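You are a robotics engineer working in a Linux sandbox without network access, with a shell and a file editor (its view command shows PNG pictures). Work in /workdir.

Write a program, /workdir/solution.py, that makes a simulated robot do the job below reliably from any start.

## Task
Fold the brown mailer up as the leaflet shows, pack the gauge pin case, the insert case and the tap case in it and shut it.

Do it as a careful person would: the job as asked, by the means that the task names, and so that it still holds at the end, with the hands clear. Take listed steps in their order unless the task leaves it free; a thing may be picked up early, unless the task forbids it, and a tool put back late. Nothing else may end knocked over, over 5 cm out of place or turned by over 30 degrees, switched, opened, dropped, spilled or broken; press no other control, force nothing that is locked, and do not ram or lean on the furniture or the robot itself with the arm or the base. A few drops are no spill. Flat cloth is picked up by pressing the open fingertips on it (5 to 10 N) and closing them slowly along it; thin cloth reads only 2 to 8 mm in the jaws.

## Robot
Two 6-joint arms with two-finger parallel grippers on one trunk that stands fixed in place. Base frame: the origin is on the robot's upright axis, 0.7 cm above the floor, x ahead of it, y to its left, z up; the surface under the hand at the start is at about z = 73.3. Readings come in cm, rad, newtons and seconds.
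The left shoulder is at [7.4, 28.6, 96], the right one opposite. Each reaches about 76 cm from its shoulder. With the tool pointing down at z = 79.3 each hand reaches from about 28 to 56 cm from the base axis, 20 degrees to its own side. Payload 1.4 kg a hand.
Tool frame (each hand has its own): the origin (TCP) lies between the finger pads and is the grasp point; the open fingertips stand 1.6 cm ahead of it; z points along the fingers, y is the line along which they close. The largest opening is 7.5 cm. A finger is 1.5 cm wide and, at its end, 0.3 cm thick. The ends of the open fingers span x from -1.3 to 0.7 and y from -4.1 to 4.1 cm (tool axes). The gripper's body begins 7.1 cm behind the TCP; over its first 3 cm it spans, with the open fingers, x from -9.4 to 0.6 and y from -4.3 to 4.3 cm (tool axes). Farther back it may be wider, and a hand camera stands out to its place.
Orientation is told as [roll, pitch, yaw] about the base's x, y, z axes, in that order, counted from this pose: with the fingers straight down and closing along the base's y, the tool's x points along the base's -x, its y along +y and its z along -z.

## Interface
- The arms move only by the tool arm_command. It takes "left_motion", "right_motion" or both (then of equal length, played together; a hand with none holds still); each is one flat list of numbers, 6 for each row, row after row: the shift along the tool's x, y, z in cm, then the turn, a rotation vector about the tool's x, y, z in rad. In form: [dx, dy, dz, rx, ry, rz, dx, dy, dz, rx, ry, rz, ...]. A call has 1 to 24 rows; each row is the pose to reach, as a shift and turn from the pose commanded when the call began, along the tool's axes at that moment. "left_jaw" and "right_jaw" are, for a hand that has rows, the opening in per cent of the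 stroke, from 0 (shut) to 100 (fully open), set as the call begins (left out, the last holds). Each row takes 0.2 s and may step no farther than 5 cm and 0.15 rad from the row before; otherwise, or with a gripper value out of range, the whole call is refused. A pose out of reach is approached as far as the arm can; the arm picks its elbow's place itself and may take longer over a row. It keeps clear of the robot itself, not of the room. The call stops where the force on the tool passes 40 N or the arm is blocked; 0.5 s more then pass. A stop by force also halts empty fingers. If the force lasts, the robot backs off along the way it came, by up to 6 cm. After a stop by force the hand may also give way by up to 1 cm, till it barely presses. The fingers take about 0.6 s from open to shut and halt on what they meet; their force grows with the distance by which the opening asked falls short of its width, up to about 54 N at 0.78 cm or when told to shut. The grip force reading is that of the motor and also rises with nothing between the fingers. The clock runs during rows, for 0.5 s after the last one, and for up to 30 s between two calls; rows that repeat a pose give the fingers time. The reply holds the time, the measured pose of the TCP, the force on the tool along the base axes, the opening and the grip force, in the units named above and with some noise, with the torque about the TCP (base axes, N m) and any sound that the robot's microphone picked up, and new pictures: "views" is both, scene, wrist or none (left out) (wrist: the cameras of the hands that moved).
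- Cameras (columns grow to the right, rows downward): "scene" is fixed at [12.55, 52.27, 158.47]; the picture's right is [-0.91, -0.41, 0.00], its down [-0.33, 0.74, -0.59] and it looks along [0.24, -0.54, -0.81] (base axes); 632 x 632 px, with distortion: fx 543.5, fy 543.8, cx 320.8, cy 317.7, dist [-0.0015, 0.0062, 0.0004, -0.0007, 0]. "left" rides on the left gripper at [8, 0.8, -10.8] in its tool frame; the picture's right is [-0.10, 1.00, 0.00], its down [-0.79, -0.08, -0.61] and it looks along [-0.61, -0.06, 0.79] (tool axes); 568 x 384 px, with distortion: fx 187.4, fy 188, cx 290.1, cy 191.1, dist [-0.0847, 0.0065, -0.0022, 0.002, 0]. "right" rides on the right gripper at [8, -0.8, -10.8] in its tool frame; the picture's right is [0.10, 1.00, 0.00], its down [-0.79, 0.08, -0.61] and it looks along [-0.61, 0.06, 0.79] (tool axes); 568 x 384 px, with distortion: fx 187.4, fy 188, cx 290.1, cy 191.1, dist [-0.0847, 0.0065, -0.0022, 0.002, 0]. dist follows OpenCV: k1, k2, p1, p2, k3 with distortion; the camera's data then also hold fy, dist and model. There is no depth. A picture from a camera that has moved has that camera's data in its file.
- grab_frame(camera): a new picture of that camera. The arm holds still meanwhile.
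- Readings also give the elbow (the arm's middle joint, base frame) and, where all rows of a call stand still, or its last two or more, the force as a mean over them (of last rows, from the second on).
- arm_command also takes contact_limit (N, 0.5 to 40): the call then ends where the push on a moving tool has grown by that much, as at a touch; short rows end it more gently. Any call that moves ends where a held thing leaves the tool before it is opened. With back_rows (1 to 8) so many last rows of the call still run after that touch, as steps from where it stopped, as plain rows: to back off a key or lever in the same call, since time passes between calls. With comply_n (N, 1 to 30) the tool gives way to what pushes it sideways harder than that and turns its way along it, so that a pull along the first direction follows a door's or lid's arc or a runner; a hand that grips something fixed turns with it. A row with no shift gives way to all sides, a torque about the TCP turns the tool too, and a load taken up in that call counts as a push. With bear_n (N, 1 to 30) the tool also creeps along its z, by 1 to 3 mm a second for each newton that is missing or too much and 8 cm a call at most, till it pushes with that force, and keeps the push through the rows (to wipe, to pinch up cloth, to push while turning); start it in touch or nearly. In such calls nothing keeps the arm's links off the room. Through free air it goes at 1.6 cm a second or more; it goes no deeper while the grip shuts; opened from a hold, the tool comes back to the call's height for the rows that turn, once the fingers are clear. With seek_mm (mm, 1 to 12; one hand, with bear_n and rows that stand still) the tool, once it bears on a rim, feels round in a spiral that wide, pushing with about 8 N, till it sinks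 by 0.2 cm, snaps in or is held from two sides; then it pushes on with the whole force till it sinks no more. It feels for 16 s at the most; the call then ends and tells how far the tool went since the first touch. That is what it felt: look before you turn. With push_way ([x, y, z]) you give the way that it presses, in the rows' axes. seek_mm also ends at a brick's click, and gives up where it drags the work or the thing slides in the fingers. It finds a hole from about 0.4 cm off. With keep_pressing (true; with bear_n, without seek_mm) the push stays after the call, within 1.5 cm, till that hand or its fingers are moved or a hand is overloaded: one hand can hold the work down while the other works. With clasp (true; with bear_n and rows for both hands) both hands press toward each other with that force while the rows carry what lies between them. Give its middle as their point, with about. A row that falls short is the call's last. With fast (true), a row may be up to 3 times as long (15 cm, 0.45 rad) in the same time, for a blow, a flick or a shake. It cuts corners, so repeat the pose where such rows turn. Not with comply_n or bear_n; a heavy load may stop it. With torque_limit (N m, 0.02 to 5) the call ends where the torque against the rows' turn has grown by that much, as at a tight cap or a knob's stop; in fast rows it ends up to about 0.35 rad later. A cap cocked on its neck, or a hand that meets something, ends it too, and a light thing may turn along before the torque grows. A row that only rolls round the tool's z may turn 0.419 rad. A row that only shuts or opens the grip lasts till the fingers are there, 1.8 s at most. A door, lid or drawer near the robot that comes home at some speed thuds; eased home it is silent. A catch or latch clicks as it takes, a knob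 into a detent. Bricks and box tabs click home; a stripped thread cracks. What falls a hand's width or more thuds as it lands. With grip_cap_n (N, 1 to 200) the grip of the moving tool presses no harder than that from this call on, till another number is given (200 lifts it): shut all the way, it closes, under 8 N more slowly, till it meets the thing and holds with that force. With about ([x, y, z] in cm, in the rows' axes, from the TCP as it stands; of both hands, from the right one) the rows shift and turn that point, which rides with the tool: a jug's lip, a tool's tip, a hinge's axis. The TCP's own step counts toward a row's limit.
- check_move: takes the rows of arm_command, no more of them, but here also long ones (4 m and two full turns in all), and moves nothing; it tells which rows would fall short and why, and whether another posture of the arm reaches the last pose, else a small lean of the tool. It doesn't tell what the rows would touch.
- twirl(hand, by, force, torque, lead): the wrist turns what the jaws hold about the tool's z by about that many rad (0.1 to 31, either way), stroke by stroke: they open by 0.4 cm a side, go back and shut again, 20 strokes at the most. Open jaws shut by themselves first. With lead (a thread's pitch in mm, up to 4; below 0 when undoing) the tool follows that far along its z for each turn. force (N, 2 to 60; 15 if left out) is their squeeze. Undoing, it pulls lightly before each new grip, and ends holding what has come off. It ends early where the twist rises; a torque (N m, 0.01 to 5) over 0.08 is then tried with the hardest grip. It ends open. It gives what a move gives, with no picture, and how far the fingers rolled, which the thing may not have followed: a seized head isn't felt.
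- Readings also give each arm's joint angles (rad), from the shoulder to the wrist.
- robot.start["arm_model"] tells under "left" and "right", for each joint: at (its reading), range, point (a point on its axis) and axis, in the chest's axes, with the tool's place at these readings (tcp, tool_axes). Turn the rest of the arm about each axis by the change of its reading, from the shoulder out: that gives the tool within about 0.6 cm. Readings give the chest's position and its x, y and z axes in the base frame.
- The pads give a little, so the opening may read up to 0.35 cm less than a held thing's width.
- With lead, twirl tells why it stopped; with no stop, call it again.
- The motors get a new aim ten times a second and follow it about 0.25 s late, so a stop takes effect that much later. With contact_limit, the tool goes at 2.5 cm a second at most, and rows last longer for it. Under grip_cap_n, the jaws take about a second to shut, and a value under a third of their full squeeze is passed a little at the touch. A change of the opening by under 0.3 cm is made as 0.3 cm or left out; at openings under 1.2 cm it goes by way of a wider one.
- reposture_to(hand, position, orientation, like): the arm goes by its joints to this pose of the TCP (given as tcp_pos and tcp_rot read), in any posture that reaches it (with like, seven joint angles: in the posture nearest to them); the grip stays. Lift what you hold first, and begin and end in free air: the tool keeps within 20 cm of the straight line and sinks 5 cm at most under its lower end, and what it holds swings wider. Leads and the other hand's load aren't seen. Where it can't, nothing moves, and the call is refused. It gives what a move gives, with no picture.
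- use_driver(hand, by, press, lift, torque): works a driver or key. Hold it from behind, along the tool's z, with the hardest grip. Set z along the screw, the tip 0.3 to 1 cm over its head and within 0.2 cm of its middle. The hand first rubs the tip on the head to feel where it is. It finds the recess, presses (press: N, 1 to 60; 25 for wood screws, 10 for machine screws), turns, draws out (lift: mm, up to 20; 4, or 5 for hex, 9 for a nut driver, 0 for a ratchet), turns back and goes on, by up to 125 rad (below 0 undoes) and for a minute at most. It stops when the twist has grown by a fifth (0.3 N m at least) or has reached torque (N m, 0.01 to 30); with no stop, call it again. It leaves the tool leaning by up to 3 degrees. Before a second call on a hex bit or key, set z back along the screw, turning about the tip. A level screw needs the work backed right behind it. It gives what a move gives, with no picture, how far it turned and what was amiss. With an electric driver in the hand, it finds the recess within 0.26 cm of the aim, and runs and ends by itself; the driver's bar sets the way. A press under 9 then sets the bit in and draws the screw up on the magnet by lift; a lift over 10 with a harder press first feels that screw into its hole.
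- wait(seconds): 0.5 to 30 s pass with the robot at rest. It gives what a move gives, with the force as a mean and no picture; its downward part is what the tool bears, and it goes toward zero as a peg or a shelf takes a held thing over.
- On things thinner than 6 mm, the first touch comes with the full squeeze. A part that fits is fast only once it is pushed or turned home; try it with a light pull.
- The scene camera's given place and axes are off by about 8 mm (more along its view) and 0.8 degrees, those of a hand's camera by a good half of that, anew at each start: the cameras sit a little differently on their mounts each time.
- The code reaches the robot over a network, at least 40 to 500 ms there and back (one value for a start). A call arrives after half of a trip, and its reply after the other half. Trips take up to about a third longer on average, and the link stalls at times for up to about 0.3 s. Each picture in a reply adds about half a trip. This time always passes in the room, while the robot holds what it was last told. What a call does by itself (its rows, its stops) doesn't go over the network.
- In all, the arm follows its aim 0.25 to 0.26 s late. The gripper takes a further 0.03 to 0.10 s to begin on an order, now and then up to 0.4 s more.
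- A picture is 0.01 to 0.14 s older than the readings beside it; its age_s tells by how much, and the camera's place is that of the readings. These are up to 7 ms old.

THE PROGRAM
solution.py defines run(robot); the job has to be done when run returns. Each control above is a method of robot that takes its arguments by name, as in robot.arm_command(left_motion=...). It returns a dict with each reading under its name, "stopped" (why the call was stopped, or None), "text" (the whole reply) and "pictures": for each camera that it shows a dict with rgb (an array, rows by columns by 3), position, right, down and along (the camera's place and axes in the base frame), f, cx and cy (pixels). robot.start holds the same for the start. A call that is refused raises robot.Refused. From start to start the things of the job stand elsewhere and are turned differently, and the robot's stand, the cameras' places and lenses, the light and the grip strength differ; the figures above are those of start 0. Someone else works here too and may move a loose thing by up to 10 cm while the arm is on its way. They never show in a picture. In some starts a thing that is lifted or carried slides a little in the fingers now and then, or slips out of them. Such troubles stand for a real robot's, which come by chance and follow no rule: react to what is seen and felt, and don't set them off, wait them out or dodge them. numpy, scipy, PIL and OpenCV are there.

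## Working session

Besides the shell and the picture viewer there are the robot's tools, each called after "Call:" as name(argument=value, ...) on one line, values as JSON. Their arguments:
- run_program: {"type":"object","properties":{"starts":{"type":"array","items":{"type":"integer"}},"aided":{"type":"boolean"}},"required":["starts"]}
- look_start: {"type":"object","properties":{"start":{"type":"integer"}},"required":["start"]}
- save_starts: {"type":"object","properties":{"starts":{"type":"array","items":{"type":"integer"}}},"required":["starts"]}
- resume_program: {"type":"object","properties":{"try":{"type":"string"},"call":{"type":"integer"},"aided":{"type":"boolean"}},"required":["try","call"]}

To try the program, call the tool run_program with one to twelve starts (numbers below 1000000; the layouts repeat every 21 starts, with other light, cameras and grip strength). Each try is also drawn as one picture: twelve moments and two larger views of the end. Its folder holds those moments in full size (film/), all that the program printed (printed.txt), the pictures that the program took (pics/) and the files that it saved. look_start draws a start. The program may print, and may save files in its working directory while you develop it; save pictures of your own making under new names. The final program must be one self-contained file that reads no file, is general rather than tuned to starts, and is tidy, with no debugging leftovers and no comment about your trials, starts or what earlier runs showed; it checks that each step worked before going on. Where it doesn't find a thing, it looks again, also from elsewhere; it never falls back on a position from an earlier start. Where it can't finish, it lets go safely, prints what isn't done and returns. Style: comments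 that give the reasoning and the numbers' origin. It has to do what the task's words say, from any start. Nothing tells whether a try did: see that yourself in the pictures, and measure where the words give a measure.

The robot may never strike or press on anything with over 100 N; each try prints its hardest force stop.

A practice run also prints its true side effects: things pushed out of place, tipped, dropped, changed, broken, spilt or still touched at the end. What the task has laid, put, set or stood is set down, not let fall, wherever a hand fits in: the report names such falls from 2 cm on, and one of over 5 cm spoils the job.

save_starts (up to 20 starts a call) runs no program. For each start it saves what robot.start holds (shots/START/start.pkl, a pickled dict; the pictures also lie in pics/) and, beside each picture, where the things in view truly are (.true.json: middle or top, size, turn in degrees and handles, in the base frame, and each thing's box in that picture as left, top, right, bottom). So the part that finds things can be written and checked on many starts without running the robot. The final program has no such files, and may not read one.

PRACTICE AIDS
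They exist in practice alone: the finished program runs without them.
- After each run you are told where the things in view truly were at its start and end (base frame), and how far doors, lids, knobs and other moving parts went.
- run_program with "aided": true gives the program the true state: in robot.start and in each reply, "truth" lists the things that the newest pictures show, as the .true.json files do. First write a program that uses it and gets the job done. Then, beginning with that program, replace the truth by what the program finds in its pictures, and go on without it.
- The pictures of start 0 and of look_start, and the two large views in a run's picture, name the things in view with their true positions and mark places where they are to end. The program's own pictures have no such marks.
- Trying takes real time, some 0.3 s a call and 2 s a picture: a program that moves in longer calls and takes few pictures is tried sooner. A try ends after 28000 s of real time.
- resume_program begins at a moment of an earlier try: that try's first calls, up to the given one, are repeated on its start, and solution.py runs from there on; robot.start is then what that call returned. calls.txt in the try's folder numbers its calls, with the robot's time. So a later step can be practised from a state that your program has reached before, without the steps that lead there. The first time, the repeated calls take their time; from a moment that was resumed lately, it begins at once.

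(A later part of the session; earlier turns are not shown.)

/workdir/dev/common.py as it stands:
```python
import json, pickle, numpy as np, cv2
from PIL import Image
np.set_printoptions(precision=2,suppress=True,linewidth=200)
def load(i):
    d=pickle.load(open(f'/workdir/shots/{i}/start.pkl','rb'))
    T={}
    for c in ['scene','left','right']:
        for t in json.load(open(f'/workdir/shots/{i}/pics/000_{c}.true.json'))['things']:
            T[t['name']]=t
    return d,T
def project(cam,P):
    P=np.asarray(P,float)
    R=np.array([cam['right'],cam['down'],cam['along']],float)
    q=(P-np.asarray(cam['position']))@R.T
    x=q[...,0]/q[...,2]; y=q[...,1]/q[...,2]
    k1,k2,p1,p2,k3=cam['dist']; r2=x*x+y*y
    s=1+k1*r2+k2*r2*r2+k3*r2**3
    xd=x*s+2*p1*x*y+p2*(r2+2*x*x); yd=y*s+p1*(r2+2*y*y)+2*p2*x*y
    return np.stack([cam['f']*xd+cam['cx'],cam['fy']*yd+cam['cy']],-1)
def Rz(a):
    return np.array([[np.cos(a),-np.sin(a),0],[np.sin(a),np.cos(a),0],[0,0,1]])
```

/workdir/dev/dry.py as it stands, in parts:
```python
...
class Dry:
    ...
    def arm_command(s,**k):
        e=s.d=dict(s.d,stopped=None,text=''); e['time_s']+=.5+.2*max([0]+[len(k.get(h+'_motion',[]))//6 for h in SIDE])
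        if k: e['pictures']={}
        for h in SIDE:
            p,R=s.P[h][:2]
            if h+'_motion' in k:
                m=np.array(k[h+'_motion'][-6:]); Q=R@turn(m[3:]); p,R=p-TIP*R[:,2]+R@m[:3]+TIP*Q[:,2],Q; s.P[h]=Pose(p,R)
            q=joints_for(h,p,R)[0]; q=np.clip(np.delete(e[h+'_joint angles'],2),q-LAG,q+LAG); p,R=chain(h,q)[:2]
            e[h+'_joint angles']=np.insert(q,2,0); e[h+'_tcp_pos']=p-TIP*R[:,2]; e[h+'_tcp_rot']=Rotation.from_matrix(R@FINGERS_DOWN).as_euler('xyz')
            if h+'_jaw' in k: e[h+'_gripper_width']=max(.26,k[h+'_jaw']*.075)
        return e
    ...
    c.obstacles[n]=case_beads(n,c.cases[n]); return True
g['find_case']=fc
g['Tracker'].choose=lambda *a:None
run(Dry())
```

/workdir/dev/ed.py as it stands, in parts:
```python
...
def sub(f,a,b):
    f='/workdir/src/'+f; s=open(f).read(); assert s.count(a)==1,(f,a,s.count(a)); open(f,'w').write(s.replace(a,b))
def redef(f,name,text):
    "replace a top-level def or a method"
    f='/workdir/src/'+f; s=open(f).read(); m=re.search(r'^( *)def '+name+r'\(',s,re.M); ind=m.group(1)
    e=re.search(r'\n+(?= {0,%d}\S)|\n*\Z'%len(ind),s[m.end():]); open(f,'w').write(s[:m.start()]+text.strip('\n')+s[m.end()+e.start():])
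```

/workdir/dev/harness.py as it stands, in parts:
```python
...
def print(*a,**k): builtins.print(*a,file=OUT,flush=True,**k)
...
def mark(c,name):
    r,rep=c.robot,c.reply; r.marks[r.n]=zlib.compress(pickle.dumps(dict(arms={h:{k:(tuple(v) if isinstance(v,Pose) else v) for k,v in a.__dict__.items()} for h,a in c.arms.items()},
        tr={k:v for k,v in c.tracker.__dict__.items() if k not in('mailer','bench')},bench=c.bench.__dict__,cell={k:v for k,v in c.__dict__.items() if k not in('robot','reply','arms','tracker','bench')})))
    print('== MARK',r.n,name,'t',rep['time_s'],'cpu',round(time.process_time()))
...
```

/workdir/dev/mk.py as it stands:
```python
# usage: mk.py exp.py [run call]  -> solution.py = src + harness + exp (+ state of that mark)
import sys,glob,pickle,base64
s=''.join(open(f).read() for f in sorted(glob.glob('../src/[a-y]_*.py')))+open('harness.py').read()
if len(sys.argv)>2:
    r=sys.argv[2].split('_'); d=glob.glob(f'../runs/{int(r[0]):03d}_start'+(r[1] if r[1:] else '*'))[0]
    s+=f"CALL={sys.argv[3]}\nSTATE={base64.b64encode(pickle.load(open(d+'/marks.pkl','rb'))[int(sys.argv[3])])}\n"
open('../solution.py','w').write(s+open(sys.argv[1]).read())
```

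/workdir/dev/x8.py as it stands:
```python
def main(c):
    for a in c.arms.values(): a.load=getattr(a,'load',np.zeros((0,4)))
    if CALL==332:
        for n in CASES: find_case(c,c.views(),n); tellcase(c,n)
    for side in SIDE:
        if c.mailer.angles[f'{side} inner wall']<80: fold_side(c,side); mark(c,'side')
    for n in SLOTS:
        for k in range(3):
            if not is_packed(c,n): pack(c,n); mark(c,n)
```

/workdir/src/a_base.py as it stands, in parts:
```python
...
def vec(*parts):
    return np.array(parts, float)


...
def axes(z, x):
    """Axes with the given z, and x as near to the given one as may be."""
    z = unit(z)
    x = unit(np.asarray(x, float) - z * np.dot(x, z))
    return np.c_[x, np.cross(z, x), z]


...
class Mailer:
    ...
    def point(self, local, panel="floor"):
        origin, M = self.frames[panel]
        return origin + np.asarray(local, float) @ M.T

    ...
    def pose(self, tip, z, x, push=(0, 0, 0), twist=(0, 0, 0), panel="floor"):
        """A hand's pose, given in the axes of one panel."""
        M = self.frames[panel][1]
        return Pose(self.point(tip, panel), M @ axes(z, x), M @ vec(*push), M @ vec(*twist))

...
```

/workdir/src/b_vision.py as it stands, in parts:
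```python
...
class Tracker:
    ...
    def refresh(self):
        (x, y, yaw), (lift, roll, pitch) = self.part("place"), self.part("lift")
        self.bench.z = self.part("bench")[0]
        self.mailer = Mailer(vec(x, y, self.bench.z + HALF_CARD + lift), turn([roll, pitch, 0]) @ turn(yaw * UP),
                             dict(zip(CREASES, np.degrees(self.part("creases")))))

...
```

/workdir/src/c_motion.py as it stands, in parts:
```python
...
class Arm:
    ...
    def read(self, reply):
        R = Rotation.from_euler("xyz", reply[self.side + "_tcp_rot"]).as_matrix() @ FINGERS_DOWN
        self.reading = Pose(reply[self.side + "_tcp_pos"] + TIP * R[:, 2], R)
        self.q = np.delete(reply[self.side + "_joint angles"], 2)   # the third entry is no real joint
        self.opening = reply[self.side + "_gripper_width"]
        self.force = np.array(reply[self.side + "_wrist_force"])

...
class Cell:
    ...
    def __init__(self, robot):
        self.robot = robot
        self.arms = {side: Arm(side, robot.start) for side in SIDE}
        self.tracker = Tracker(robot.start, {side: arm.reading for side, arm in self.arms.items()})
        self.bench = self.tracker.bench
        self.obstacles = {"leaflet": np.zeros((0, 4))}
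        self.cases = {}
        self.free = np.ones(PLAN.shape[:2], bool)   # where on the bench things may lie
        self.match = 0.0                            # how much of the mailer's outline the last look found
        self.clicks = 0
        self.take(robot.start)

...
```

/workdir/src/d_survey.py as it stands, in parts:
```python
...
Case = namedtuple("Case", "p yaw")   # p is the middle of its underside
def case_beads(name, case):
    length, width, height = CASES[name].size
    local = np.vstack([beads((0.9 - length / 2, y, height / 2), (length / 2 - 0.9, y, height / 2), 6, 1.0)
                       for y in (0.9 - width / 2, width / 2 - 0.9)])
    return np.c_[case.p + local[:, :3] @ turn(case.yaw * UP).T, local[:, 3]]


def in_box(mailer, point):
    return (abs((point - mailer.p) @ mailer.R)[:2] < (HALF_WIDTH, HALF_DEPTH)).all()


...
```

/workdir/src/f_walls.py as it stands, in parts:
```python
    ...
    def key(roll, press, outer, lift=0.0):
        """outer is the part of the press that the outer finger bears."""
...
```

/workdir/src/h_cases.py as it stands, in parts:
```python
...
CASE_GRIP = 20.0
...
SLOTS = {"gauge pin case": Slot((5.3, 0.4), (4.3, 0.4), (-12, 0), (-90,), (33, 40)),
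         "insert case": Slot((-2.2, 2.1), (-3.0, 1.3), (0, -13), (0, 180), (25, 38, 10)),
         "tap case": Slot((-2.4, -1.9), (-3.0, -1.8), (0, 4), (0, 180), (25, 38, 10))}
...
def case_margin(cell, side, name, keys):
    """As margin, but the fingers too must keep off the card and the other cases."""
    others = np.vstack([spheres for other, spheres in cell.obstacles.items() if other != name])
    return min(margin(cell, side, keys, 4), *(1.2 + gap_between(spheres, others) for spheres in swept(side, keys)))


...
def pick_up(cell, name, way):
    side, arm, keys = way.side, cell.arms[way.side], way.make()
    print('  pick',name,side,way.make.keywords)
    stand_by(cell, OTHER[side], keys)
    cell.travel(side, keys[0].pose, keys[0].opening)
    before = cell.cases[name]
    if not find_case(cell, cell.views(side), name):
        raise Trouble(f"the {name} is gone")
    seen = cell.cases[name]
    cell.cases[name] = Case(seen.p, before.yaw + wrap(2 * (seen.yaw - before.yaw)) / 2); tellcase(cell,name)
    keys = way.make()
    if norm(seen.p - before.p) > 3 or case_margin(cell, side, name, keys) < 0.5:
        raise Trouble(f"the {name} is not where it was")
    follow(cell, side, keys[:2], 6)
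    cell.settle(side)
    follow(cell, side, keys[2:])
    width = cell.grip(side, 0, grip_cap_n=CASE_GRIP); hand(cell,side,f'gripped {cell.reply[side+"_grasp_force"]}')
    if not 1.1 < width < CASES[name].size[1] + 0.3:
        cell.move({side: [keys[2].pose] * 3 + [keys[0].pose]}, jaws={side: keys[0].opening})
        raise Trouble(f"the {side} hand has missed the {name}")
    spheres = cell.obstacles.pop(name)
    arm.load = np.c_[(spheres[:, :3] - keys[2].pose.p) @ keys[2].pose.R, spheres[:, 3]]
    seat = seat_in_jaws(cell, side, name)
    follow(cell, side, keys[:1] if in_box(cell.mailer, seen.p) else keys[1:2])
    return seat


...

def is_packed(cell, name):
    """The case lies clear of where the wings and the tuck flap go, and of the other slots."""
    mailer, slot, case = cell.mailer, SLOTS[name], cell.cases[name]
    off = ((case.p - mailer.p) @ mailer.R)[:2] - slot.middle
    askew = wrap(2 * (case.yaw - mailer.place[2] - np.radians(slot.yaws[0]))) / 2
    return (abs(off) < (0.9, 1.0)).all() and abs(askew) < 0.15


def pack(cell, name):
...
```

```bash
cd /workdir; cat src/d_survey.py src/f_walls.py
```

```text
# ------------------------------------------------------------------ finding things

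PLAN = np.stack(np.meshgrid(np.arange(0, 96.0), np.arange(-70, 71.0), indexing="ij"), -1)


def from_above(tracker, views, paint, height=0.0):
    """A plan of the bench at 1 cm a cell: the mean over the views of paint(view), where they see it."""
    points = np.dstack([PLAN, np.full(PLAN.shape[:2], tracker.bench.z + height)])
    total, count = 0.0, 0.5
    for view in views:
        tracker.aim(view)
        uv = view.project(points)
        seen = sample(view.clear, uv / GRID) * (unit(points - view.p) @ view.R[:, 2] > 0.4)
        total, count = total + seen * sample(np.float32(paint(view)), uv), count + seen
    return np.float32(total / count)


def find_blank(tracker, views):
    """x, y and yaw of the flat blank: its outline is tried at every place and turn."""
    plan = from_above(tracker, views, lambda view: 2 * view.card * (view.light > 4.4) - 1)
    found = []
    for yaw in np.radians(np.arange(0, 360, 3)):
        shape = np.zeros((71, 71), np.float32)
        for panel in PANELS.values():
            cv2.fillPoly(shape, [np.int32(np.round((panel.outline @ turn(yaw * UP).T)[:, 1::-1] + 35))], 1)
        match = cv2.filter2D(plan, -1, 2 * shape - cv2.dilate(shape, np.ones((7, 7))), borderType=cv2.BORDER_CONSTANT)
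        found.append((match.max(), *PLAN.reshape(-1, 2)[match.argmax()], yaw))
    return max(found)[1:]


def find_bench_edge(tracker, views):
    """The near edge is the line along which all views get darker toward the robot.
    Lines on the floor show at a different place in each view."""
    y = np.arange(-40, 41.0)
    edge, slope = (grid.reshape(-1, 1) for grid in np.meshgrid(np.arange(12, 46, 0.5), np.arange(-0.3, 0.3, 0.015)))
    line = np.stack(np.broadcast_arrays(edge + slope * y, y, tracker.bench.z), -1)
    step = 0.0
    for view in views:
        tracker.aim(view)
        behind, before = view.project(line + [1, 0, 0]), view.project(line - [1, 0, 0])
        seen = sample(view.clear, before / GRID) * (sample(view.vote, behind / GRID) < -0.9)
        seen *= (sample(view.light, behind) > 4.6) & (unit(line - view.p) @ view.R[:, 2] > 0.4)
        step += (seen * np.clip(sample(view.light, behind) - sample(view.light, before) - 0.08, -0.2, 0.2)).sum(1)
    tracker.bench.edge, tracker.bench.slope = edge[step.argmax(), 0], slope[step.argmax(), 0]


def mailer_mask(mailer, view):
    """1 where a view shows the mailer, with a margin of a few pixels."""
    hit = card_hits(mailer, view.p, view.rays(view.pixels).reshape(-1, 3))[1] >= 0
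    coarse = cv2.dilate(np.float32(hit).reshape(view.clear.shape), np.ones((3, 3)))
    return cv2.resize(coarse, view.light.shape[::-1])


def find_leaflet(cell, view):
    """The bench is smooth, so the leaflet is the largest patch of lines behind the blank."""
    lines = abs(cv2.GaussianBlur(view.light, (0, 0), 0.8) - cv2.GaussianBlur(view.light, (0, 0), 3)) > 0.025
    plan = from_above(cell.tracker, [view], lambda _: cv2.blur(np.float32(lines), (5, 5))) > 0.25
    spots = np.dstack([PLAN, np.full(PLAN.shape[:2], cell.bench.z)])
    plan &= cell.bench.holds(PLAN) & (cell.bench.inward(PLAN) > 30) & (cell.mailer.distance(spots).min(-1) > 2)
    count, labels = cv2.connectedComponents(np.uint8(plan))
    sizes = np.bincount(labels[plan], minlength=count)
    sheet = np.zeros(plan.shape, np.uint8)
    if sizes.max() > 110:   # more than a case covers
        cv2.fillConvexPoly(sheet, cv2.convexHull(np.argwhere(labels == sizes.argmax())[:, ::-1]), 1)
    sheet = np.maximum.accumulate(sheet, 0)
    cell.free = cell.bench.holds(PLAN + [2, 0]) & (cv2.dilate(sheet, np.ones((3, 3))) == 0)
    rim = spots[(sheet > cv2.erode(sheet, np.ones((3, 3)))) & (PLAN.sum(-1) % 3 == 0) & (PLAN[..., 0] < 85)]
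    cell.obstacles["leaflet"] = beads(rim + [3, 0, 0], rim + [8, 0, 24], 6, 3.0).reshape(-1, 4)


# Each case's size, and how much a pixel has its colour (about 1): green, orange and purple.
Kind = namedtuple("Kind", "size tint")
CASES = {"gauge pin case": Kind(vec(7.4, 4.4, 1.7), lambda view: -view.red / 0.32),
         "insert case": Kind(vec(9.8, 4.0, 1.6), lambda view: view.red / 0.3),
         "tap case": Kind(vec(10.4, 2.6, 1.6), lambda view: -view.yellow / 0.4)}
Case = namedtuple("Case", "p yaw")   # p is the middle of its underside


def case_beads(name, case):
    length, width, height = CASES[name].size
    local = np.vstack([beads((0.9 - length / 2, y, height / 2), (length / 2 - 0.9, y, height / 2), 6, 1.0)
                       for y in (0.9 - width / 2, width / 2 - 0.9)])
    return np.c_[case.p + local[:, :3] @ turn(case.yaw * UP).T, local[:, 3]]


def in_box(mailer, point):
    return (abs((point - mailer.p) @ mailer.R)[:2] < (HALF_WIDTH, HALF_DEPTH)).all()


def find_case(cell, views, name):
    """Fits a case's outline to where its colour shows most. False if it isn't seen well."""
    (length, width, height), tint = CASES[name]
    paints = {}
    for view in views:
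        cell.tracker.aim(view)
        # Card is a little red too, so over the mailer only what is redder than that counts.
        paint = tint(view) - (name == "insert case") * mailer_mask(cell.mailer, view)
        paints[view] = np.float32(np.clip(paint, 0, 1) * (view.light > 3.2))
    plan = from_above(cell.tracker, views, lambda view: cv2.blur(paints[view] ** 2, (5, 5)), height / 2)
    near = PLAN.reshape(-1, 2)[cv2.GaussianBlur(plan * cell.free, (0, 0), 2.5).argmax()]
    level = cell.bench.z + 2 * HALF_CARD * in_box(cell.mailer, vec(*near, cell.bench.z))
    ticks = [(vec(t * length, s * width / 2, 0), vec(0, s, 0)) for t in np.linspace(-0.42, 0.42, 9) for s in (-1, 1)]
    ticks += [(vec(s * length / 2, t * width, 0), vec(s, 0, 0)) for t in np.linspace(-0.3, 0.3, 5) for s in (-1, 1)]
    rng = np.random.default_rng(0)
    tries = vec(*near, 0) + rng.uniform(-1, 1, (2500, 3)) * [4, 4, np.pi / 2]
    for gap in (1.0, 0.6, 0.4, 0.25):
        point, outward = (np.array(part) @ turn(tries[:, 2:] * UP).transpose(0, 2, 1) for part in zip(*ticks))
        point += tries[:, None] * [1, 1, 0] + level * UP
        score, weight = 0.0, 8.0
        for view in views:
            # The outline runs along the foot of the sides that face the camera, else along their top.
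            facing = dot(outward, view.p - point)[..., None] > 0
            edge = point + height * UP * ~facing
            inner, outer = view.project(edge + 0.2 * (facing * UP - outward)), view.project(edge + gap * outward)
            seen = sample(view.clear, inner / GRID) * sample(view.clear, outer / GRID)
            score += (seen * (sample(paints[view], inner) - sample(paints[view], outer))).sum(-1)
            weight += seen.sum(-1)
        order = np.argsort(-score)[:12]
        best, match = tries[order], (score / weight)[order[0]]
        tries = np.r_[best, np.repeat(best, 30, 0) + rng.normal(0, gap / 3, (360, 3)) * [1, 1, 0.2]]
    cell.match = match
    if match > 0.2:
        cell.cases[name] = Case(vec(*best[0, :2], level), best[0, 2])
        cell.obstacles[name] = case_beads(name, cell.cases[name])
    return match > 0.2


def survey(cell):
    """Finds the flat blank, and uses it as a chart to measure the errors of arms and cameras."""
    tracker = cell.tracker
    for side in sorted(SIDE, key=lambda side: -SIDE[side] * cell.pose(side).p[1]):
        cell.travel(side, Pose(*chain(side, PARKED)[:2]), STROKE)
    rounds = [cell.views()]
    tracker.grey = {view.name: view.grey for view in rounds[0]}
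    for z, x, tip in (((0, -0.3, -1), (0, 1, 0), (38, 12, 12)), ((0.7, -0.4, -1), (0, 1, 0), (34, 12, 14)),
                      ((0.3, -0.8, -1), (-1, 0, 0), (40, 11, 12)), ((0.3, -0.2, -1), (-1, 0.6, 0), (44, 12, 9))):
        for side, s in SIDE.items():
            flip = vec(1, s, 1)
            cell.travel(side, Pose(tip * flip + cell.bench.z * UP, axes(z * flip, x * flip)))
        rounds.append(cell.views(*SIDE))
    for k, side in enumerate(SIDE):
        mounts = [tracker.find_fingertips(views[k], cell.arms[side].opening) for views in rounds]
        mounts = [mount for mount in mounts if mount is not None]
        if mounts:
            tracker.reset(tracker.AT[side + "_mount"][:3], np.median(mounts, 0), 0.06)
    every = sum(rounds, [])
    tracker.reset(tracker.AT["place"], find_blank(tracker, every), [2, 2, 0.1])
    for views in rounds:
        for view in views[:2]:
            tracker.moved_to(view.name, view.q)
        tracker.fit(views, WIDE)
    find_bench_edge(tracker, every)
    find_leaflet(cell, rounds[0][2])
    for name in CASES:
        find_case(cell, every, name)


WIDE = (2.5, 1.5, 1.0, 0.6, 0.4, 0.25, 0.25)


def anywhere(crease, low, high):
    return [{crease: angle} for angle in np.arange(low, high + 1, 3.0)]


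def look(cell, *doubts, shift=0.4):
    """Brings the mailer's state up to date. It may have slid by `shift`, and each doubt lists the
    settings that some creases may have. Where it isn't there, it is sought farther afield."""
    tracker, views = cell.tracker, cell.views()
    steady = ~swinging(name for folds in doubts for name in folds[0])
    before, results = (tracker.x, tracker.P), []
    for reach, swing in ((shift, 0.1 * shift), (13, 0.8)):
        tracker.x, tracker.P = before[0].copy(), before[1].copy()
        if reach >= 1:
            tracker.search_place(views, reach, swing, steady)
        tracker.reset(tracker.AT["place"], tracker.part("place"), min(reach, 2) * vec(1, 1, 0.08))
        for folds in doubts:
            tracker.choose(views, folds)
        results.append((tracker.fit(views, WIDE[1 + (reach < 1):]), tracker.x, tracker.P))
        if results[-1][0] > 0.6:
            break
    cell.match, tracker.x, tracker.P = max(results, key=lambda result: result[0])
    tracker.refresh()
    return views


# ------------------------------------------------------------------ the front and back walls

# A crease that is held folded for DWELL seconds keeps about 0.65 of what lay beyond its first
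# 15 degrees. So a wall stays upright only after a fold to some 150 degrees.
ELASTIC, KEPT, DWELL = 15.0, 0.65, 15.0


def rest_after(angle):
    return KEPT * max(angle - ELASTIC, 0)


def crease_moment(angle, length):
    """What it takes (N cm) to fold a crease on at this angle; felt at the wrist on the front wall."""
    return length * np.interp(angle, (0, ELASTIC, 180), (0, 0.65, 1.8))


def expect_rest(cell, folded):
    cell.tracker.assume({name: max(rest_after(angle), cell.mailer.angles[name])
                         for name, angle in folded.angles.items() if angle > cell.mailer.angles[name] + 5}, 8)


def pry_keys(mailer, along, camera, lean, top=62):
    """Raises the front wall's free edge. One open finger presses the floor down near the crease,
    the other squeezes against the cut edge, and the hand rolls over the first."""
    outward, beside, inside = vec(0, -1, 0), vec(camera, 0, 0), 0.8

    def key(roll, press, outer, lift=0.0):
        """outer is the part of the press that the outer finger bears."""
        angle = max(roll + np.degrees(np.arcsin(inside * sind(roll) / HEIGHT)), mailer.angles["front wall"])
        opening = inside * cosd(roll) + HEIGHT * cosd(angle - roll)
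        half = opening / 2 * (cosd(roll) * outward + sind(roll) * UP)
        tip = vec(along, inside - HALF_DEPTH, lift + HALF_CARD + 0.25 * sind(max(roll, 0)) + 0.55 * sind(lean))
        fingers = cosd(lean) * (sind(roll) * outward - cosd(roll) * UP) - sind(lean) * beside
        return Key(mailer.pose(tip + half, fingers, beside, -press * UP, np.cross(half, UP) * (press - 2 * outer)),
                   opening + 0.9 * (roll < 0), mailer.bent({"front wall": angle}))

    # At -2.4 degrees one fingertip is on the card and the other on the bench. Both slide a little as
    # the jaws shut, which evens out their load. 22 N then keep the inner one from sliding on.
    return [key(-2.4, 0, 0, 1.5), key(-2.4, 0, 0), key(-2.4, 18, 6), key(0, 22, 0),
            *(key(roll, 22, -2.5) for roll in np.linspace(4, top, 5))]


def pry(cell, way):
    side = way.side
    keys = approach(cell, way)
    follow(cell, side, keys[1:3]); hand(cell,side,'press')
    cell.grip(side, 0, grip_cap_n=16); hand(cell,side,f'squeeze {cell.reply[side+"_grasp_force"]}')
    follow(cell, side, keys[3:], 6); hand(cell,side,'top')
    cell.wait(DWELL); snap(cell,'top',side)
    # Rolled back this far, the outer finger lets the wall spring back without pressing it down.
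    cell.move({side: [keys[-3].pose]}, 8, {side: STROKE})
    withdraw(cell, side, 3)
    expect_rest(cell, keys[-1].mailer)


def twist_keys(mailer, name, grasp, start, yielding=0, top=154):
    """Folds a pinched wall over, pressing down so that the bench takes the crease's moment."""
    keys = []
    for angle in np.linspace(start, top, 7):
        shape = mailer.bent({grasp.panel: -yielding * max(angle - 90, 0) / (top - 90), name: angle})
        keys.append(Key(grasp_pose(shape, grasp, 0, 8, crease_moment(angle, 19) / 6), 0.3, shape))
    shape = mailer.bent({name: 88})
    return keys + [Key(grasp_pose(shape, grasp, back), 2.6, shape) for back in (0, 4)]


def front_keys(mailer, along, slant, camera, least=30):
    grasp = Grasp("front wall", along, slant, camera)
    shape = mailer.bent({"front wall": max(mailer.angles["front wall"], least)})
    return [Key(grasp_pose(shape, grasp, back), 2.0, shape) for back in (4, 0)] \
        + twist_keys(mailer, "front wall", grasp, shape.angles["front wall"])


def twist(cell, side, keys):
    follow(cell, side, keys[:-2], 6)
    cell.wait(DWELL); hand(cell,side,'top'); snap(cell,'top',OTHER[side],side)
    cell.move({side: [shifted(key.pose, 0) for key in (keys[-4], keys[-2])]}, 7)
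    withdraw(cell, side, 4, 2.6)
    cell.tracker.expect(keys[-1].mailer, 2)
    expect_rest(cell, keys[-3].mailer)


def raise_front_wall(cell):
    folds = ways(front_keys, slant=(75, 60, 90, 45), along=(-5, 5), camera=(-1, 1))
    angle = cell.mailer.angles["front wall"]
    if angle < 25:
        way = arrange(cell, ways(pry_keys, lean=(0, 12), along=(-5, 5), camera=(-1, 1)), folds); print('  pry',way.side,way.make.keywords)
        stand_by(cell, OTHER[way.side], way.make(cell.mailer))
        pry(cell, way)
        look(cell, anywhere("front wall", 0, 60), shift=2)
    else:
        way = arrange(cell, folds); print('  fold',way.side,way.make.keywords)
        stand_by(cell, OTHER[way.side], way.make(cell.mailer))
        keys = approach(cell, way)
        follow(cell, way.side, keys[1:2]); hand(cell,way.side,'in')
        pinch(cell, way.side)
        twist(cell, way.side, keys[2:])
        cell.tracker.assume({f"{side} front ear": -15 for side in SIDE}, 10)
        look(cell, anywhere("front wall", angle - 5, 105), shift=2)
    tell(cell,f'{cell.match:.2f}')


FRONT_CREASE = vec(0, -HALF_DEPTH, 0)
SAG = 42.0   # by up to so much the front crease opens under the weight of the rest of the blank


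def tipped(mailer, tilt, lift=0.0, **angles):
    return mailer.bent({name + " wall": angle for name, angle in angles.items()}).tilted((tilt, 0, 0), FRONT_CREASE, lift)


def back_keys(mailer, side, tilt, yielding, held):
    """The holder lifts the mailer by its front wall, which gives the other hand room to pinch a back
    ear: the lid leaves nothing else to take that wall by. The ear may yield at the end."""
    grasp = Grasp(side + " back ear", -12.5 * SIDE[side], 42, -SIDE[side])
    rest = mailer.angles["back wall"]
    shown = tipped(mailer, tilt - rest, 5, front=mailer.angles["front wall"] - SAG)
    down = tipped(mailer, 45 - rest, front=min(85 - rest, mailer.angles["front wall"]))
    keys = [Key(grasp_pose(shape, grasp, back), opening, shape, grasp_pose(shape, held))
            for shape, back, opening in ((shown, 8, 3.5), (shown, 0, 3.5), (down, 0, 0.3))]
    for share in (0.3, 0.6, 0.85):
        shape = tipped(mailer, (45 - rest) * (1 - share), back=rest + (60 - rest) * share)
        keys.append(Key(grasp_pose(shape, grasp, 0, 1.5, 2 * HALF_DEPTH), 0.3, shape))
    return hold_keys(mailer, held) + keys + twist_keys(mailer, "back wall", grasp, 60, yielding)


def back_ways():
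    return [way for side, s in SIDE.items() for way in ways(
        partial(back_keys, side=side), [side], yielding=(30, 45), tilt=(25, 35),
        held=[Grasp("front wall", 3.0 * s, slant, camera) for slant in (60, 80) for camera in (-s, s)])]


def hold_up(cell, holder, key):
    """Lifts the mailer by its front wall, and sees how far the rest of it sags."""
    follow(cell, holder, holding([key]))
    cell.settle(holder, within=0.3); hand(cell,holder,'tipped')
    cell.tracker.expect(key.mailer, 0.5)
    cell.tracker.assume({"front wall": key.mailer.angles["front wall"]})
    shapes = [tipped(key.mailer, more, front=key.mailer.angles["front wall"] + more) for more in range(-30, 31, 3)]
    hanging = cell.tracker.likeliest(cell.views(), shapes, ~CARRIED["front wall"]); tell(cell,f"hanging {hanging.angles['front wall']:.0f}")
    cell.tracker.expect(hanging, 0.5)
    cell.tracker.assume({name: hanging.angles[name] for name in ("front wall", "back wall", "lid")}, 4)


def raise_back_wall(cell):
    way = arrange(cell, back_ways()); print('  back',way.side,way.make.keywords)
    side, holder = way.side, OTHER[way.side]
    keys = take_hold(cell, way).make(cell.mailer)
    hold_up(cell, holder, keys[0])
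    look(cell, shift=1.5); tell(cell,f'tipped {cell.match:.2f}')
    reach = approach(cell, Way(side, lambda mailer: [
        Key(riding(key.pose, side + " back ear", key.mailer, mailer), key.opening, mailer) for key in keys[:2]]))
    tell(cell,f'near {cell.match:.2f}')
    follow(cell, side, reach[1:]); hand(cell,side,'in')
    pinch(cell, side)
    cell.move({side: [keys[2].pose], holder: [keys[2].hold]})
    cell.tracker.expect(keys[2].mailer, 1)
    cell.tracker.assume({"front wall": keys[3].mailer.angles["front wall"]})
    withdraw(cell, holder, 4, 2.6)
    stand_by(cell, holder, keys); snap(cell,'alone',holder,side)
    twist(cell, side, keys[3:])
    cell.tracker.assume({f"{side} back ear": -8 for side in SIDE}, 10)
    cell.tracker.assume({"lid": 0}, 6)
    look(cell, anywhere("back wall", 40, 105), shift=2)
    tell(cell,f'{cell.match:.2f}')
```

```bash
cd /workdir/dev; python3 - <<'E'
s=open('dry.py').read()
s=s.replace("if h+'_jaw' in k: e[h+'_gripper_width']=max(.26,k[h+'_jaw']*.075)","if h+'_jaw' in k: e[h+'_gripper_width']=max(2.5 if k.get('grip_cap_n')==CASE_GRIP else .26,k[h+'_jaw']*.075)")
s=s.replace("g['find_case']=fc","""g['find_case']=fc
_ld=g['lay_down']
def ld(c,side,name,keys):
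    k=[key for key in keys if key.opening == keys[0].opening][-1]; y=k.pose.R[:,1]
    c.cases[name]=Case(vec(*k.pose.p[:2],c.bench.z+.3*in_box(c.mailer,k.pose.p)),np.arctan2(y[1],y[0])+np.pi/2); _ld(c,side,name,keys)
g['lay_down']=ld
_fo=g['follow']
def fo(c,side,keys,*a,**k):
    _fo(c,side,keys,*a,**k)
    if sys._getframe(1).f_code.co_name=='fetch':
        n=sys._getframe(1).f_locals['name']; c.cases[n]=Case(vec(*keys[-1].pose.p[:2],c.bench.z),c.cases[n].yaw)
g['follow']=fo""")
open('dry.py','w').write(s)
E
python3 mk.py x8.py 32_3 332 && time python3 dry.py 3; grep -v '^    \|>>' ../tmp/out.txt | cut -c1-220 | tail -40
```

```text
  cs 335 gauge 0.94 [ 44.5 -24.3] 54 | None 0 None
  cs 338 inser 0.94 [55.  46.2] 142 | None 0 None
  cs 341 tap c 0.94 [ 60.6 -29.3] 25 | None 0 None
  pick gauge pin case right {'slant': 20, 'flip': 3.141592653589793, 'tilt': 0, 'room': 2.6}
  cs 348 gauge 0.94 [ 44.5 -24.3] 54 | None 0 None
  cs 360 gauge 0.94 [ 43. -37.] 169 | None 0 None
  side left {'side': 'left', 'lean': 25, 'held': Grasp(panel='front wall', along=5.0, slant=45, camera=1)}
== MARK 417 side t 95.1 cpu 6
  side right {'side': 'right', 'lean': 25, 'held': Grasp(panel='front wall', along=-5.0, slant=45, camera=-1)}
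== MARK 476 side t 164.7 cpu 9
  pack {'name': 'gauge pin case', 'slant': 33, 'side': 'right', 'yaw': -90}
  pick gauge pin case right {'slant': 33, 'flip': 0, 'tilt': 0, 'room': 2.6}
  cs 482 gauge 0.84 [ 43. -37.] 169 | None 0 None
  slid 0.02621261061469382
  cs 503 gauge 0.73 [47.9 -9.1] 5 | None 0 None
== MARK 506 gauge pin case t 202.9 cpu 11
  carry left {'slant': 75, 'along': -4, 'camera': -1} [ 48.    -4.   -70.01] goal [ 48.    -4.   -70.01]
  pack {'name': 'insert case', 'slant': 25, 'side': 'left', 'yaw': 180}
  pick insert case left {'slant': 25, 'flip': 3.141592653589793, 'tilt': 0, 'room': 2.6}
  cs 528 inser 0.73 [55.  46.2] 142 | None 0 None
  slid 0.03785124694203178
  cs 546 inser 0.75 [49.3 -1.2] 110 | None 0 None
== MARK 549 insert case t 260.40000000000003 cpu 15
  carry right {'slant': 60, 'along': 4, 'camera': 1} [  52.     -4.   -130.01] goal [  52.     -4.   -130.01]
  pack {'name': 'tap case', 'slant': 38, 'side': 'right', 'yaw': 0}
  pick tap case right {'slant': 38, 'flip': 3.141592653589793, 'tilt': 0, 'room': 2.6}
  cs 571 tap c 0.85 [ 60.6 -29.3] 25 | None 0 None
  slid 0.023667246086245847
  cs 589 tap c 0.68 [52.  -1.3] 51 | None 0 None
== MARK 592 tap case t 316.10000000000014 cpu 19
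== MARK 592 end t 316.10000000000014 cpu 19
real	0m14.323s
user	0m18.501s
sys	0m0.200s
```

```bash
cd /workdir/dev; cat ed.py; python3 - <<'E'
exec(open('ed.py').read())
sub('d_survey.py','''        cell.cases[name] = Case(vec(*best[0, :2], level), best[0, 2])
        cell.obstacles[name] = case_beads(name, cell.cases[name])
    return match > 0.2''','''        note_case(cell, name, Case(vec(*best[0, :2], level), best[0, 2]))
    return match > 0.2''')
sub('d_survey.py','''def find_case(''','''def note_case(cell, name, case):
    """Remembers where a case lies; if that is in the mailer, also in the floor's axes."""
    mailer = cell.mailer
    cell.cases[name], cell.obstacles[name] = case, case_beads(name, case)
    cell.inside.pop(name, None)
    if in_box(mailer, case.p):
        cell.inside[name] = Case((case.p - mailer.p) @ mailer.R, case.yaw - mailer.place[2])


def find_case(''')
sub('d_survey.py','''    tracker.refresh()
    return views''','''    tracker.refresh()
    for name, case in list(cell.inside.items()):
        note_case(cell, name, Case(cell.mailer.point(case.p), case.yaw + cell.mailer.place[2]))
    return views''')
sub('c_motion.py','''        self.cases = {}
''','''        self.cases, self.inside = {}, {}
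''')
sub('h_cases.py','''    spheres = cell.obstacles.pop(name)
''','''    spheres = cell.obstacles.pop(name)
    cell.inside.pop(name, None)
''')
redef('h_cases.py','is_packed','''def is_packed(cell, name):
    """The case lies clear of where the wings and the tuck flap go, and of the other slots."""
    slot, case = SLOTS[name], cell.inside.get(name)
    return (case is not None and (abs(case.p[:2] - slot.middle) < (0.9, 1.0)).all()
            and abs(np.sin(case.yaw - np.radians(slot.yaws[0]))) < 0.15)
''')
sub('h_cases.py','''    side = way.side
    seat = pick_up(cell, name, pick_for[way])''','''    side = way.side
    if case_margin(cell, side, name, pick_for[way].make()) < 1:
        return
    seat = pick_up(cell, name, pick_for[way])''')
E
python3 mk.py x8.py 32_3 332 && time python3 dry.py 3; grep -v '^    \|>>' ../tmp/out.txt | cut -c1-220 | tail -4; cat o.sh
```

```text
import re
def sub(f,a,b):
    f='/workdir/src/'+f; s=open(f).read(); assert s.count(a)==1,(f,a,s.count(a)); open(f,'w').write(s.replace(a,b))
def redef(f,name,text):
    "replace a top-level def or a method"
    f='/workdir/src/'+f; s=open(f).read(); m=re.search(r'^( *)def '+name+r'\(',s,re.M); ind=m.group(1)
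    e=re.search(r'\n+(?= {0,%d}\S)|\n*\Z'%len(ind),s[m.end():]); open(f,'w').write(s[:m.start()]+text.strip('\n')+s[m.end()+e.start():])
  slid 0.015263041144238586
  cs 781 tap c 0.78 [43.3  1.8] 63 | None 0 None
== MARK 784 tap case t 591.2000000000002 cpu 30
== MARK 784 end t 591.2000000000002 cpu 30
sh /workdir/dev/out.sh ${1:-70} | sed -E 's/ [LR][FB]E=[-0-9]+\/(-[0-9]+|nan)\??//g; s/ [A-Z]+=-?[0-5]\/-?[0-5]\??( |$)/\1/g; s/\[[^]]*\] -?[0-9]+ \|/|/; s/Grasp\(panel=.front wall., //; s/ T \[[^]]*\]//; s/ +/ /g' | cut -c1-200
real	0m23.504s
user	0m29.786s
sys	0m0.188s
```

Call:
resume_program(try="032_start3", call=332, aided=true)

```text
start 3: the program ran to its end; ended at 888 s after 253 calls; force stops 0; side effects: none; picture: runs/043_start3/film.png
truly, at the start (base frame, cm): brown mailer middle [42.0, 0.8, 74.2], turned -110.0 degrees; gauge pin case middle [44.8, -24.6, 74.9], turned -126.0 degrees; brown mailer inside top [42.4, 0.6, 74.4], turned -110.0 degrees; insert case middle [55.7, 45.8, 74.9], turned -39.0 degrees; tap case middle [61.0, -29.6, 74.9], turned -155.0 degrees; brown mailer front wall middle [34.2, 3.6, 74.2], turned to 0.0 degrees (shut 90.0, open 0.0); brown mailer left front ear middle [38.4, 14.7, 74.2], turned to -0.0 degrees (shut 90.0, open 0.0); brown mailer right front ear middle [30.3, -7.6, 74.2], turned to -0.0 degrees (shut 90.0, open 0.0); brown mailer left outer wall middle [46.4, 12.8, 74.2], turned to -0.0 degrees (shut 90.0, open 0.0); brown mailer left wall top middle [47.5, 15.8, 74.2], turned to 0.0 degrees (shut 90.0, open 0.0); brown mailer right outer wall middle [37.7, -11.2, 74.2], turned to -0.0 degrees (shut 90.0, open 0.0); brown mailer left inner wall middle [48.6, 18.8, 74.2],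 turned to 0.0 degrees (shut 90.0, open 0.0); brown mailer right wall top middle [36.6, -14.3, 74.2], turned to 0.0 degrees (shut 90.0, open 0.0); brown mailer back wall middle [49.8, -2.1, 74.2], turned to -0.0 degrees (shut 90.0, open 0.0); brown mailer right inner wall middle [35.5, -17.2, 74.2], turned to 0.0 degrees (shut 90.0, open 0.0); brown mailer left back ear middle [53.7, 9.1, 74.2], turned to 0.0 degrees (shut 90.0, open 0.0)
truly, at the end (base frame, cm): brown mailer middle [46.7, -4.4, 74.2], turned -129.0 degrees; gauge pin case middle [43.6, -8.7, 75.2], turned 141.0 degrees; brown mailer inside top [47.0, -4.6, 74.4], turned -129.0 degrees; insert case middle [49.6, -4.4, 75.2], turned -128.0 degrees; tap case middle [57.7, -27.4, 74.9], turned -129.0 degrees; brown mailer right lid wing middle [44.2, -16.3, 85.3], turned to -4.0 degrees (shut 90.0, open 0.0); brown mailer lid middle [50.9, -7.9, 85.3], turned to -0.6 degrees (shut 90.0, open 0.0); brown mailer right back ear middle [43.0, -13.7, 77.0], turned to 89.5 degrees (shut 90.0, open 0.0); brown mailer back wall middle [50.9, -7.8, 77.1], turned to 89.5 degrees (shut 90.0, open 0.0); brown mailer tuck flap middle [51.1, -8.0, 93.0], turned to -0.0 degrees (shut 90.0, open 0.0); brown mailer right wall top middle [40.6, -11.7, 80.1], turned to 86.6 degrees (shut 90.0, open 0.0); brown mailer right outer wall middle [40.4, -12.0, 77.2], turned to 89.5 degrees (shut 90.0, open 0.0); brown mailer right inner wall middle [40.9, -11.4, 77.2], turned to 92.7 degrees (shut 90.0, open 0.0); brown mailer left wall top middle [52.7, 3.0, 80.1], turned to 81.5 degrees (shut 90.0, open 0.0); brown mailer front wall middle [42.5, -0.9, 77.1], turned to 89.4 degrees (shut 90.0, open 0.0); brown mailer left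 lid wing middle [57.8, 0.5, 85.3], turned to 1.3 degrees (shut 90.0, open 0.0)
truly, parts that move: brown mailer front wall turns from 90 (shut) to 0 (open) degrees: 0 at the start, 0 to 90.1 on the way, 89.4 at the end; brown mailer left front ear turns from 90 (shut) to 0 (open) degrees: -0 at the start, -0 to 89.9 on the way, 89.5 at the end; brown mailer right front ear turns from 90 (shut) to 0 (open) degrees: -0 at the start, -0 to 91.4 on the way, 89.5 at the end; brown mailer left outer wall turns from 90 (shut) to 0 (open) degrees: -0 at the start, -0 to 90.5 on the way, 89.6 at the end; brown mailer left wall top turns from 90 (shut) to 0 (open) degrees: 0 at the start, 0 to 89.7 on the way, 81.5 at the end; brown mailer right outer wall turns from 90 (shut) to 0 (open) degrees: -0 at the start, -0 to 90.5 on the way, 89.5 at the end; brown mailer left inner wall turns from 90 (shut) to 0 (open) degrees: 0 at the start, 0 to 98.6 on the way, 97.8 at the end; brown mailer right wall top turns from 90 (shut) to 0 (open) degrees: 0 at the start, -0.1 to 99.1 on the way, 86.6 at the end
```

```bash
cd /workdir/dev; f=$(ls -d ../runs/* | tail -1); grep -v '^    \|>>.*grip' $f/out.txt | cut -c1-260 | tail -50
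```

```text
  cs 335 gauge 0.31 [ 46.1 -30. ] 21 | [46.1, -30.6, 74.9] 17.0 0
  cs 338 inser 0.68 [55. 46.] 142 | [55.7, 45.8, 74.9] 141.0 0
  cs 341 tap c 0.12 [ 60.6 -29.3] 25 | [57.7, -27.4, 74.9] 51.0 0
  pick gauge pin case right {'slant': 20, 'flip': 3.141592653589793, 'tilt': 0, 'room': 2.6}
  cs 348 gauge 0.73 [ 45.8 -30.6] 18 | [46.1, -30.6, 74.9] 17.0 0
  cs 362 gauge 0.69 [ 46.3 -36.8] 169 | [46.5, -36.9, 74.9] 168.0 0
  side left {'side': 'left', 'lean': 25, 'held': Grasp(panel='front wall', along=5.0, slant=45, camera=1)}
  !! 403 stopped in row 3 (left hand): the held thing left the tool; the commanded pose is now the measured one
  !! 406 None heard: click, click
  >> 417 0.89 [46.4 -2.9 74.1] -87 | 46.9 -3.2 74.2 -87.0 0 FW=90/90 BW=87/88? RFE=86/86 RBE=91/94 RLW=-0/-4? LFE=86/90 LBE=89/90 LOW=89/90 LWT=78/82 LIW=101/98
== MARK 417 side t 664.3 cpu 3
  side right {'side': 'right', 'lean': 25, 'held': Grasp(panel='front wall', along=-5.0, slant=45, camera=-1)}
  !! 461 None heard: click, click
  >> 472 0.81 [46.  -3.  74.1] -88 | 46.4 -3.4 74.2 -88.0 0 FW=90/90 BW=89/89? RFE=86/90 RBE=91/90 ROW=88/90 RWT=78/87 RIW=101/93 RLW=-0/-4 LFE=86/90? LBE=89/90? LOW=89/90 LWT=78/82 LIW=101/98
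== MARK 472 side t 732.0 cpu 4
  pack {'name': 'gauge pin case', 'slant': 33, 'side': 'right', 'yaw': -90}
  pick gauge pin case right {'slant': 33, 'flip': 3.141592653589793, 'tilt': 0, 'room': 2.6}
  cs 478 gauge 0.72 [ 46.1 -37. ] 168 | [46.5, -36.9, 74.9] 168.0 0
  slid 1.6873860876468905
  cs 503 gauge 0.47 [46.3 -7.8] 3 | [47.0, -8.5, 75.2] 3.0 0 [4.7 0.1 0.2] [5.1 0.4 1. ]
== MARK 506 gauge pin case t 778.2 cpu 5
  carry left {'slant': 75, 'along': -4, 'camera': -1} [ 46.    -4.   -80.01] goal [ 46.    -4.   -80.01]
  >> 526 carried 0.83 [46.1 -3.5 74.1] -81 | 46.5 -3.9 74.2 -81.0 0 FW=90/90 BW=89/89 RFE=85/90 RBE=91/90? ROW=88/90? RWT=79/87 RIW=101/93 RLW=-0/-4? LFE=86/90? LBE=89/90? LOW=89/90 LWT=78/82 LIW=101/98
  pack {'name': 'insert case', 'slant': 25, 'side': 'left', 'yaw': 180}
  pick insert case left {'slant': 25, 'flip': 3.141592653589793, 'tilt': 0, 'room': 2.6}
  cs 530 inser 0.70 [54.9 46.6] 141 | [55.7, 45.8, 74.9] 141.0 0
  slid 0.44164379039009044
  cs 559 inser 0.62 [48.3 -1.7] 99 | [48.9, -1.7, 75.2] 98.0 0 [-1.5  2.4  0.2] [-1.7  2.3  1. ]
== MARK 562 insert case t 856.4 cpu 6
  carry left {'slant': 75, 'along': -4, 'camera': -1} [  46.     -4.   -130.01] goal [  46.     -4.   -130.01]
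  >> 581 carried 0.79 [46.3 -4.  74.1] -129 | 46.7 -4.4 74.2 -129.0 0 FW=90/89 BW=89/90 RFE=85/90 RBE=91/90? ROW=89/90? RWT=78/87 RIW=101/93? RLW=-0/-4 LFE=85/90? LBE=89/90? LOW=89/90 LWT=78/82 LIW=102/98
  pack {'name': 'tap case', 'slant': 25, 'side': 'right', 'yaw': 0}
  pick tap case right {'slant': 25, 'flip': 3.141592653589793, 'tilt': 0, 'room': 2.6}
  cs 585 tap c 0.70 [ 57.5 -27.4] 52 | [57.7, -27.4, 74.9] 51.0 0
  File "solution.py", line 2103, in main
  File "solution.py", line 2020, in pack
  File "solution.py", line 1892, in pick_up
<run_path>.Trouble: the tap case is not where it was
```

View /workdir/runs/043_start3/film.png

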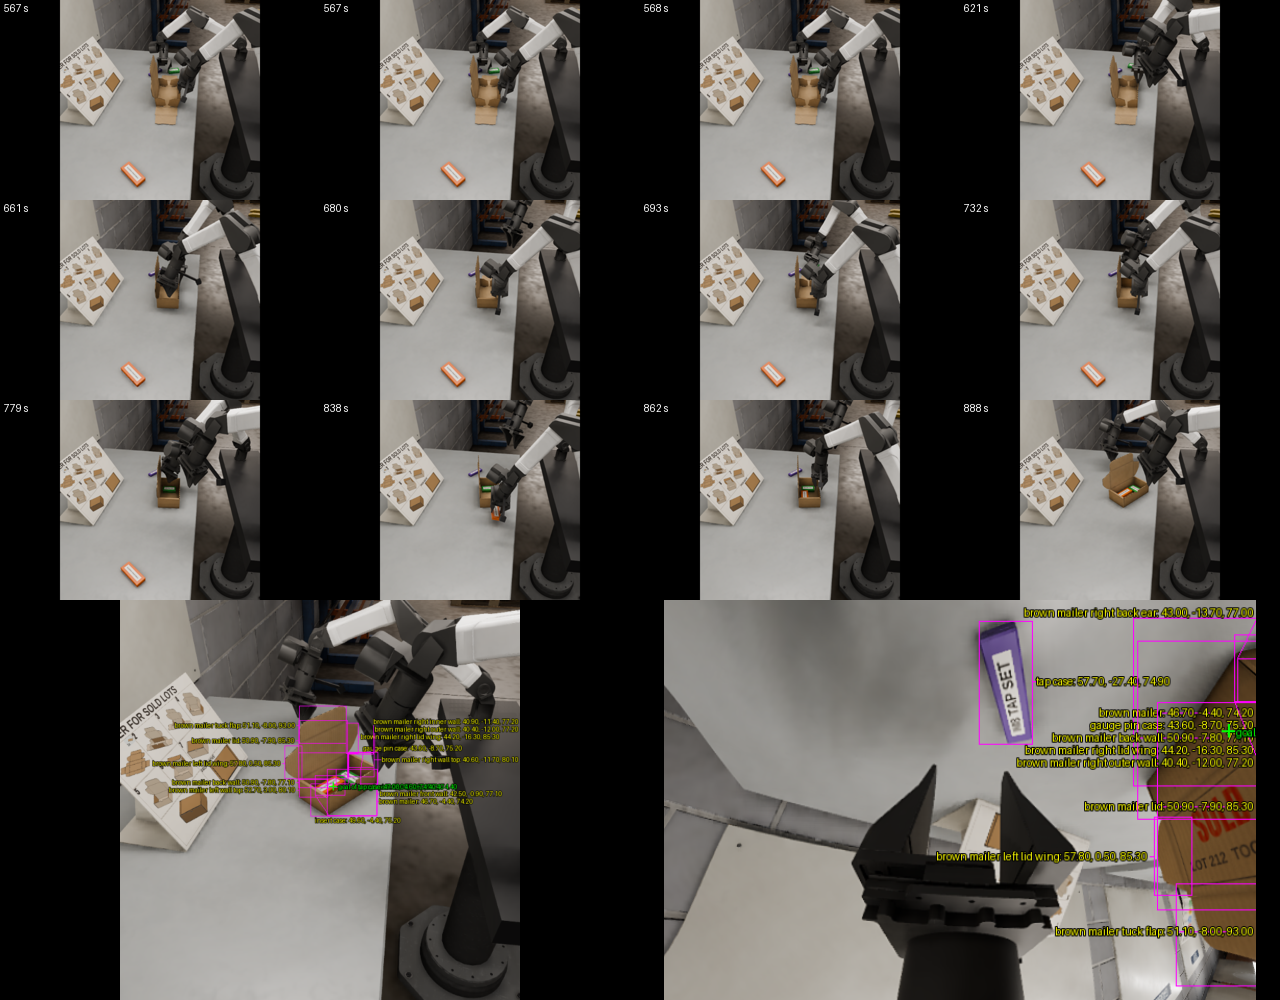

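```bash
cd /workdir/dev
cat > x8.py <<'E'
def main(c):
    for n in SLOTS:
        for k in range(4):
            if not is_packed(c,n):
                try: pack(c,n); mark(c,n)
                except Trouble as e: print('TROUBLE',e)
E
python3 mk.py x8.py 43_3 562
```

```text
(no output)
```

Call:
resume_program(try="043_start3", call=562, aided=true)

```text
start 3: the program ran to its end; ended at 1025 s after 128 calls; force stops 0; side effects: none; picture: runs/044_start3/film.png
truly, at the start (base frame, cm): brown mailer middle [42.0, 0.8, 74.2], turned -110.0 degrees; gauge pin case middle [44.8, -24.6, 74.9], turned -126.0 degrees; brown mailer inside top [42.4, 0.6, 74.4], turned -110.0 degrees; insert case middle [55.7, 45.8, 74.9], turned -39.0 degrees; tap case middle [61.0, -29.6, 74.9], turned -155.0 degrees; brown mailer front wall middle [34.2, 3.6, 74.2], turned to 0.0 degrees (shut 90.0, open 0.0); brown mailer left front ear middle [38.4, 14.7, 74.2], turned to -0.0 degrees (shut 90.0, open 0.0); brown mailer right front ear middle [30.3, -7.6, 74.2], turned to -0.0 degrees (shut 90.0, open 0.0); brown mailer left outer wall middle [46.4, 12.8, 74.2], turned to -0.0 degrees (shut 90.0, open 0.0); brown mailer left wall top middle [47.5, 15.8, 74.2], turned to 0.0 degrees (shut 90.0, open 0.0); brown mailer right outer wall middle [37.7, -11.2, 74.2], turned to -0.0 degrees (shut 90.0, open 0.0); brown mailer left inner wall middle [48.6, 18.8, 74.2], turned to 0.0 degrees (shut 90.0, open 0.0); brown mailer right wall top middle [36.6, -14.3, 74.2], turned to 0.0 degrees (shut 90.0, open 0.0); brown mailer back wall middle [49.8, -2.1, 74.2], turned to -0.0 degrees (shut 90.0, open 0.0); brown mailer right inner wall middle [35.5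, -17.2, 74.2], turned to 0.0 degrees (shut 90.0, open 0.0); brown mailer left back ear middle [53.7, 9.1, 74.2], turned to 0.0 degrees (shut 90.0, open 0.0)
truly, at the end (base frame, cm): brown mailer middle [46.7, -4.6, 74.2], turned -130.0 degrees; gauge pin case middle [43.6, -8.9, 75.2], turned 140.0 degrees; brown mailer inside top [47.1, -4.8, 74.4], turned -130.0 degrees; insert case middle [50.1, -4.9, 75.2], turned -129.0 degrees; tap case middle [47.4, -1.3, 75.2], turned -130.0 degrees; brown mailer front wall middle [42.6, -1.1, 77.1], turned to 89.3 degrees (shut 90.0, open 0.0); brown mailer left wall top middle [52.8, 2.8, 80.1], turned to 81.5 degrees (shut 90.0, open 0.0); brown mailer lid middle [51.0, -8.1, 85.3], turned to -0.5 degrees (shut 90.0, open 0.0); brown mailer left inner wall middle [52.6, 2.5, 77.3], turned to 97.7 degrees (shut 90.0, open 0.0); brown mailer back wall middle [50.9, -8.0, 77.1], turned to 89.5 degrees (shut 90.0, open 0.0); brown mailer left outer wall middle [53.1, 3.0, 77.2], turned to 89.6 degrees (shut 90.0, open 0.0); brown mailer left back ear middle [55.2, 0.8, 77.0], turned to 89.5 degrees (shut 90.0, open 0.0); brown mailer left lid wing middle [57.9, 0.2, 85.3], turned to 1.3 degrees (shut 90.0, open 0.0); brown mailer right wall top middle [40.7, -11.9, 80.1], turned to 86.6 degrees (shut 90.0, open 0.0); brown mailer tuck flap middle [51.1, -8.2, 93.0], turned to -0.0 degrees (shut 90.0, open 0.0); brown mailer right inner wall middle [40.9, -11.6, 77.2], turned to 92.7 degrees (shut 90.0, open 0.0)
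truly, parts that move: brown mailer front wall turns from 90 (shut) to 0 (open) degrees: 0 at the start, 0 to 90.1 on the way, 89.3 at the end; brown mailer left front ear turns from 90 (shut) to 0 (open) degrees: -0 at the start, -0 to 89.9 on the way, 89.5 at the end; brown mailer right front ear turns from 90 (shut) to 0 (open) degrees: -0 at the start, -0 to 91.4 on the way, 89.5 at the end; brown mailer left outer wall turns from 90 (shut) to 0 (open) degrees: -0 at the start, -0 to 90.5 on the way, 89.6 at the end; brown mailer left wall top turns from 90 (shut) to 0 (open) degrees: 0 at the start, 0 to 89.7 on the way, 81.5 at the end; brown mailer right outer wall turns from 90 (shut) to 0 (open) degrees: -0 at the start, -0 to 90.5 on the way, 89.5 at the end; brown mailer left inner wall turns from 90 (shut) to 0 (open) degrees: 0 at the start, 0 to 98.6 on the way, 97.7 at the end; brown mailer right wall top turns from 90 (shut) to 0 (open) degrees: 0 at the start, -0.1 to 99.1 on the way, 86.6 at the end
```

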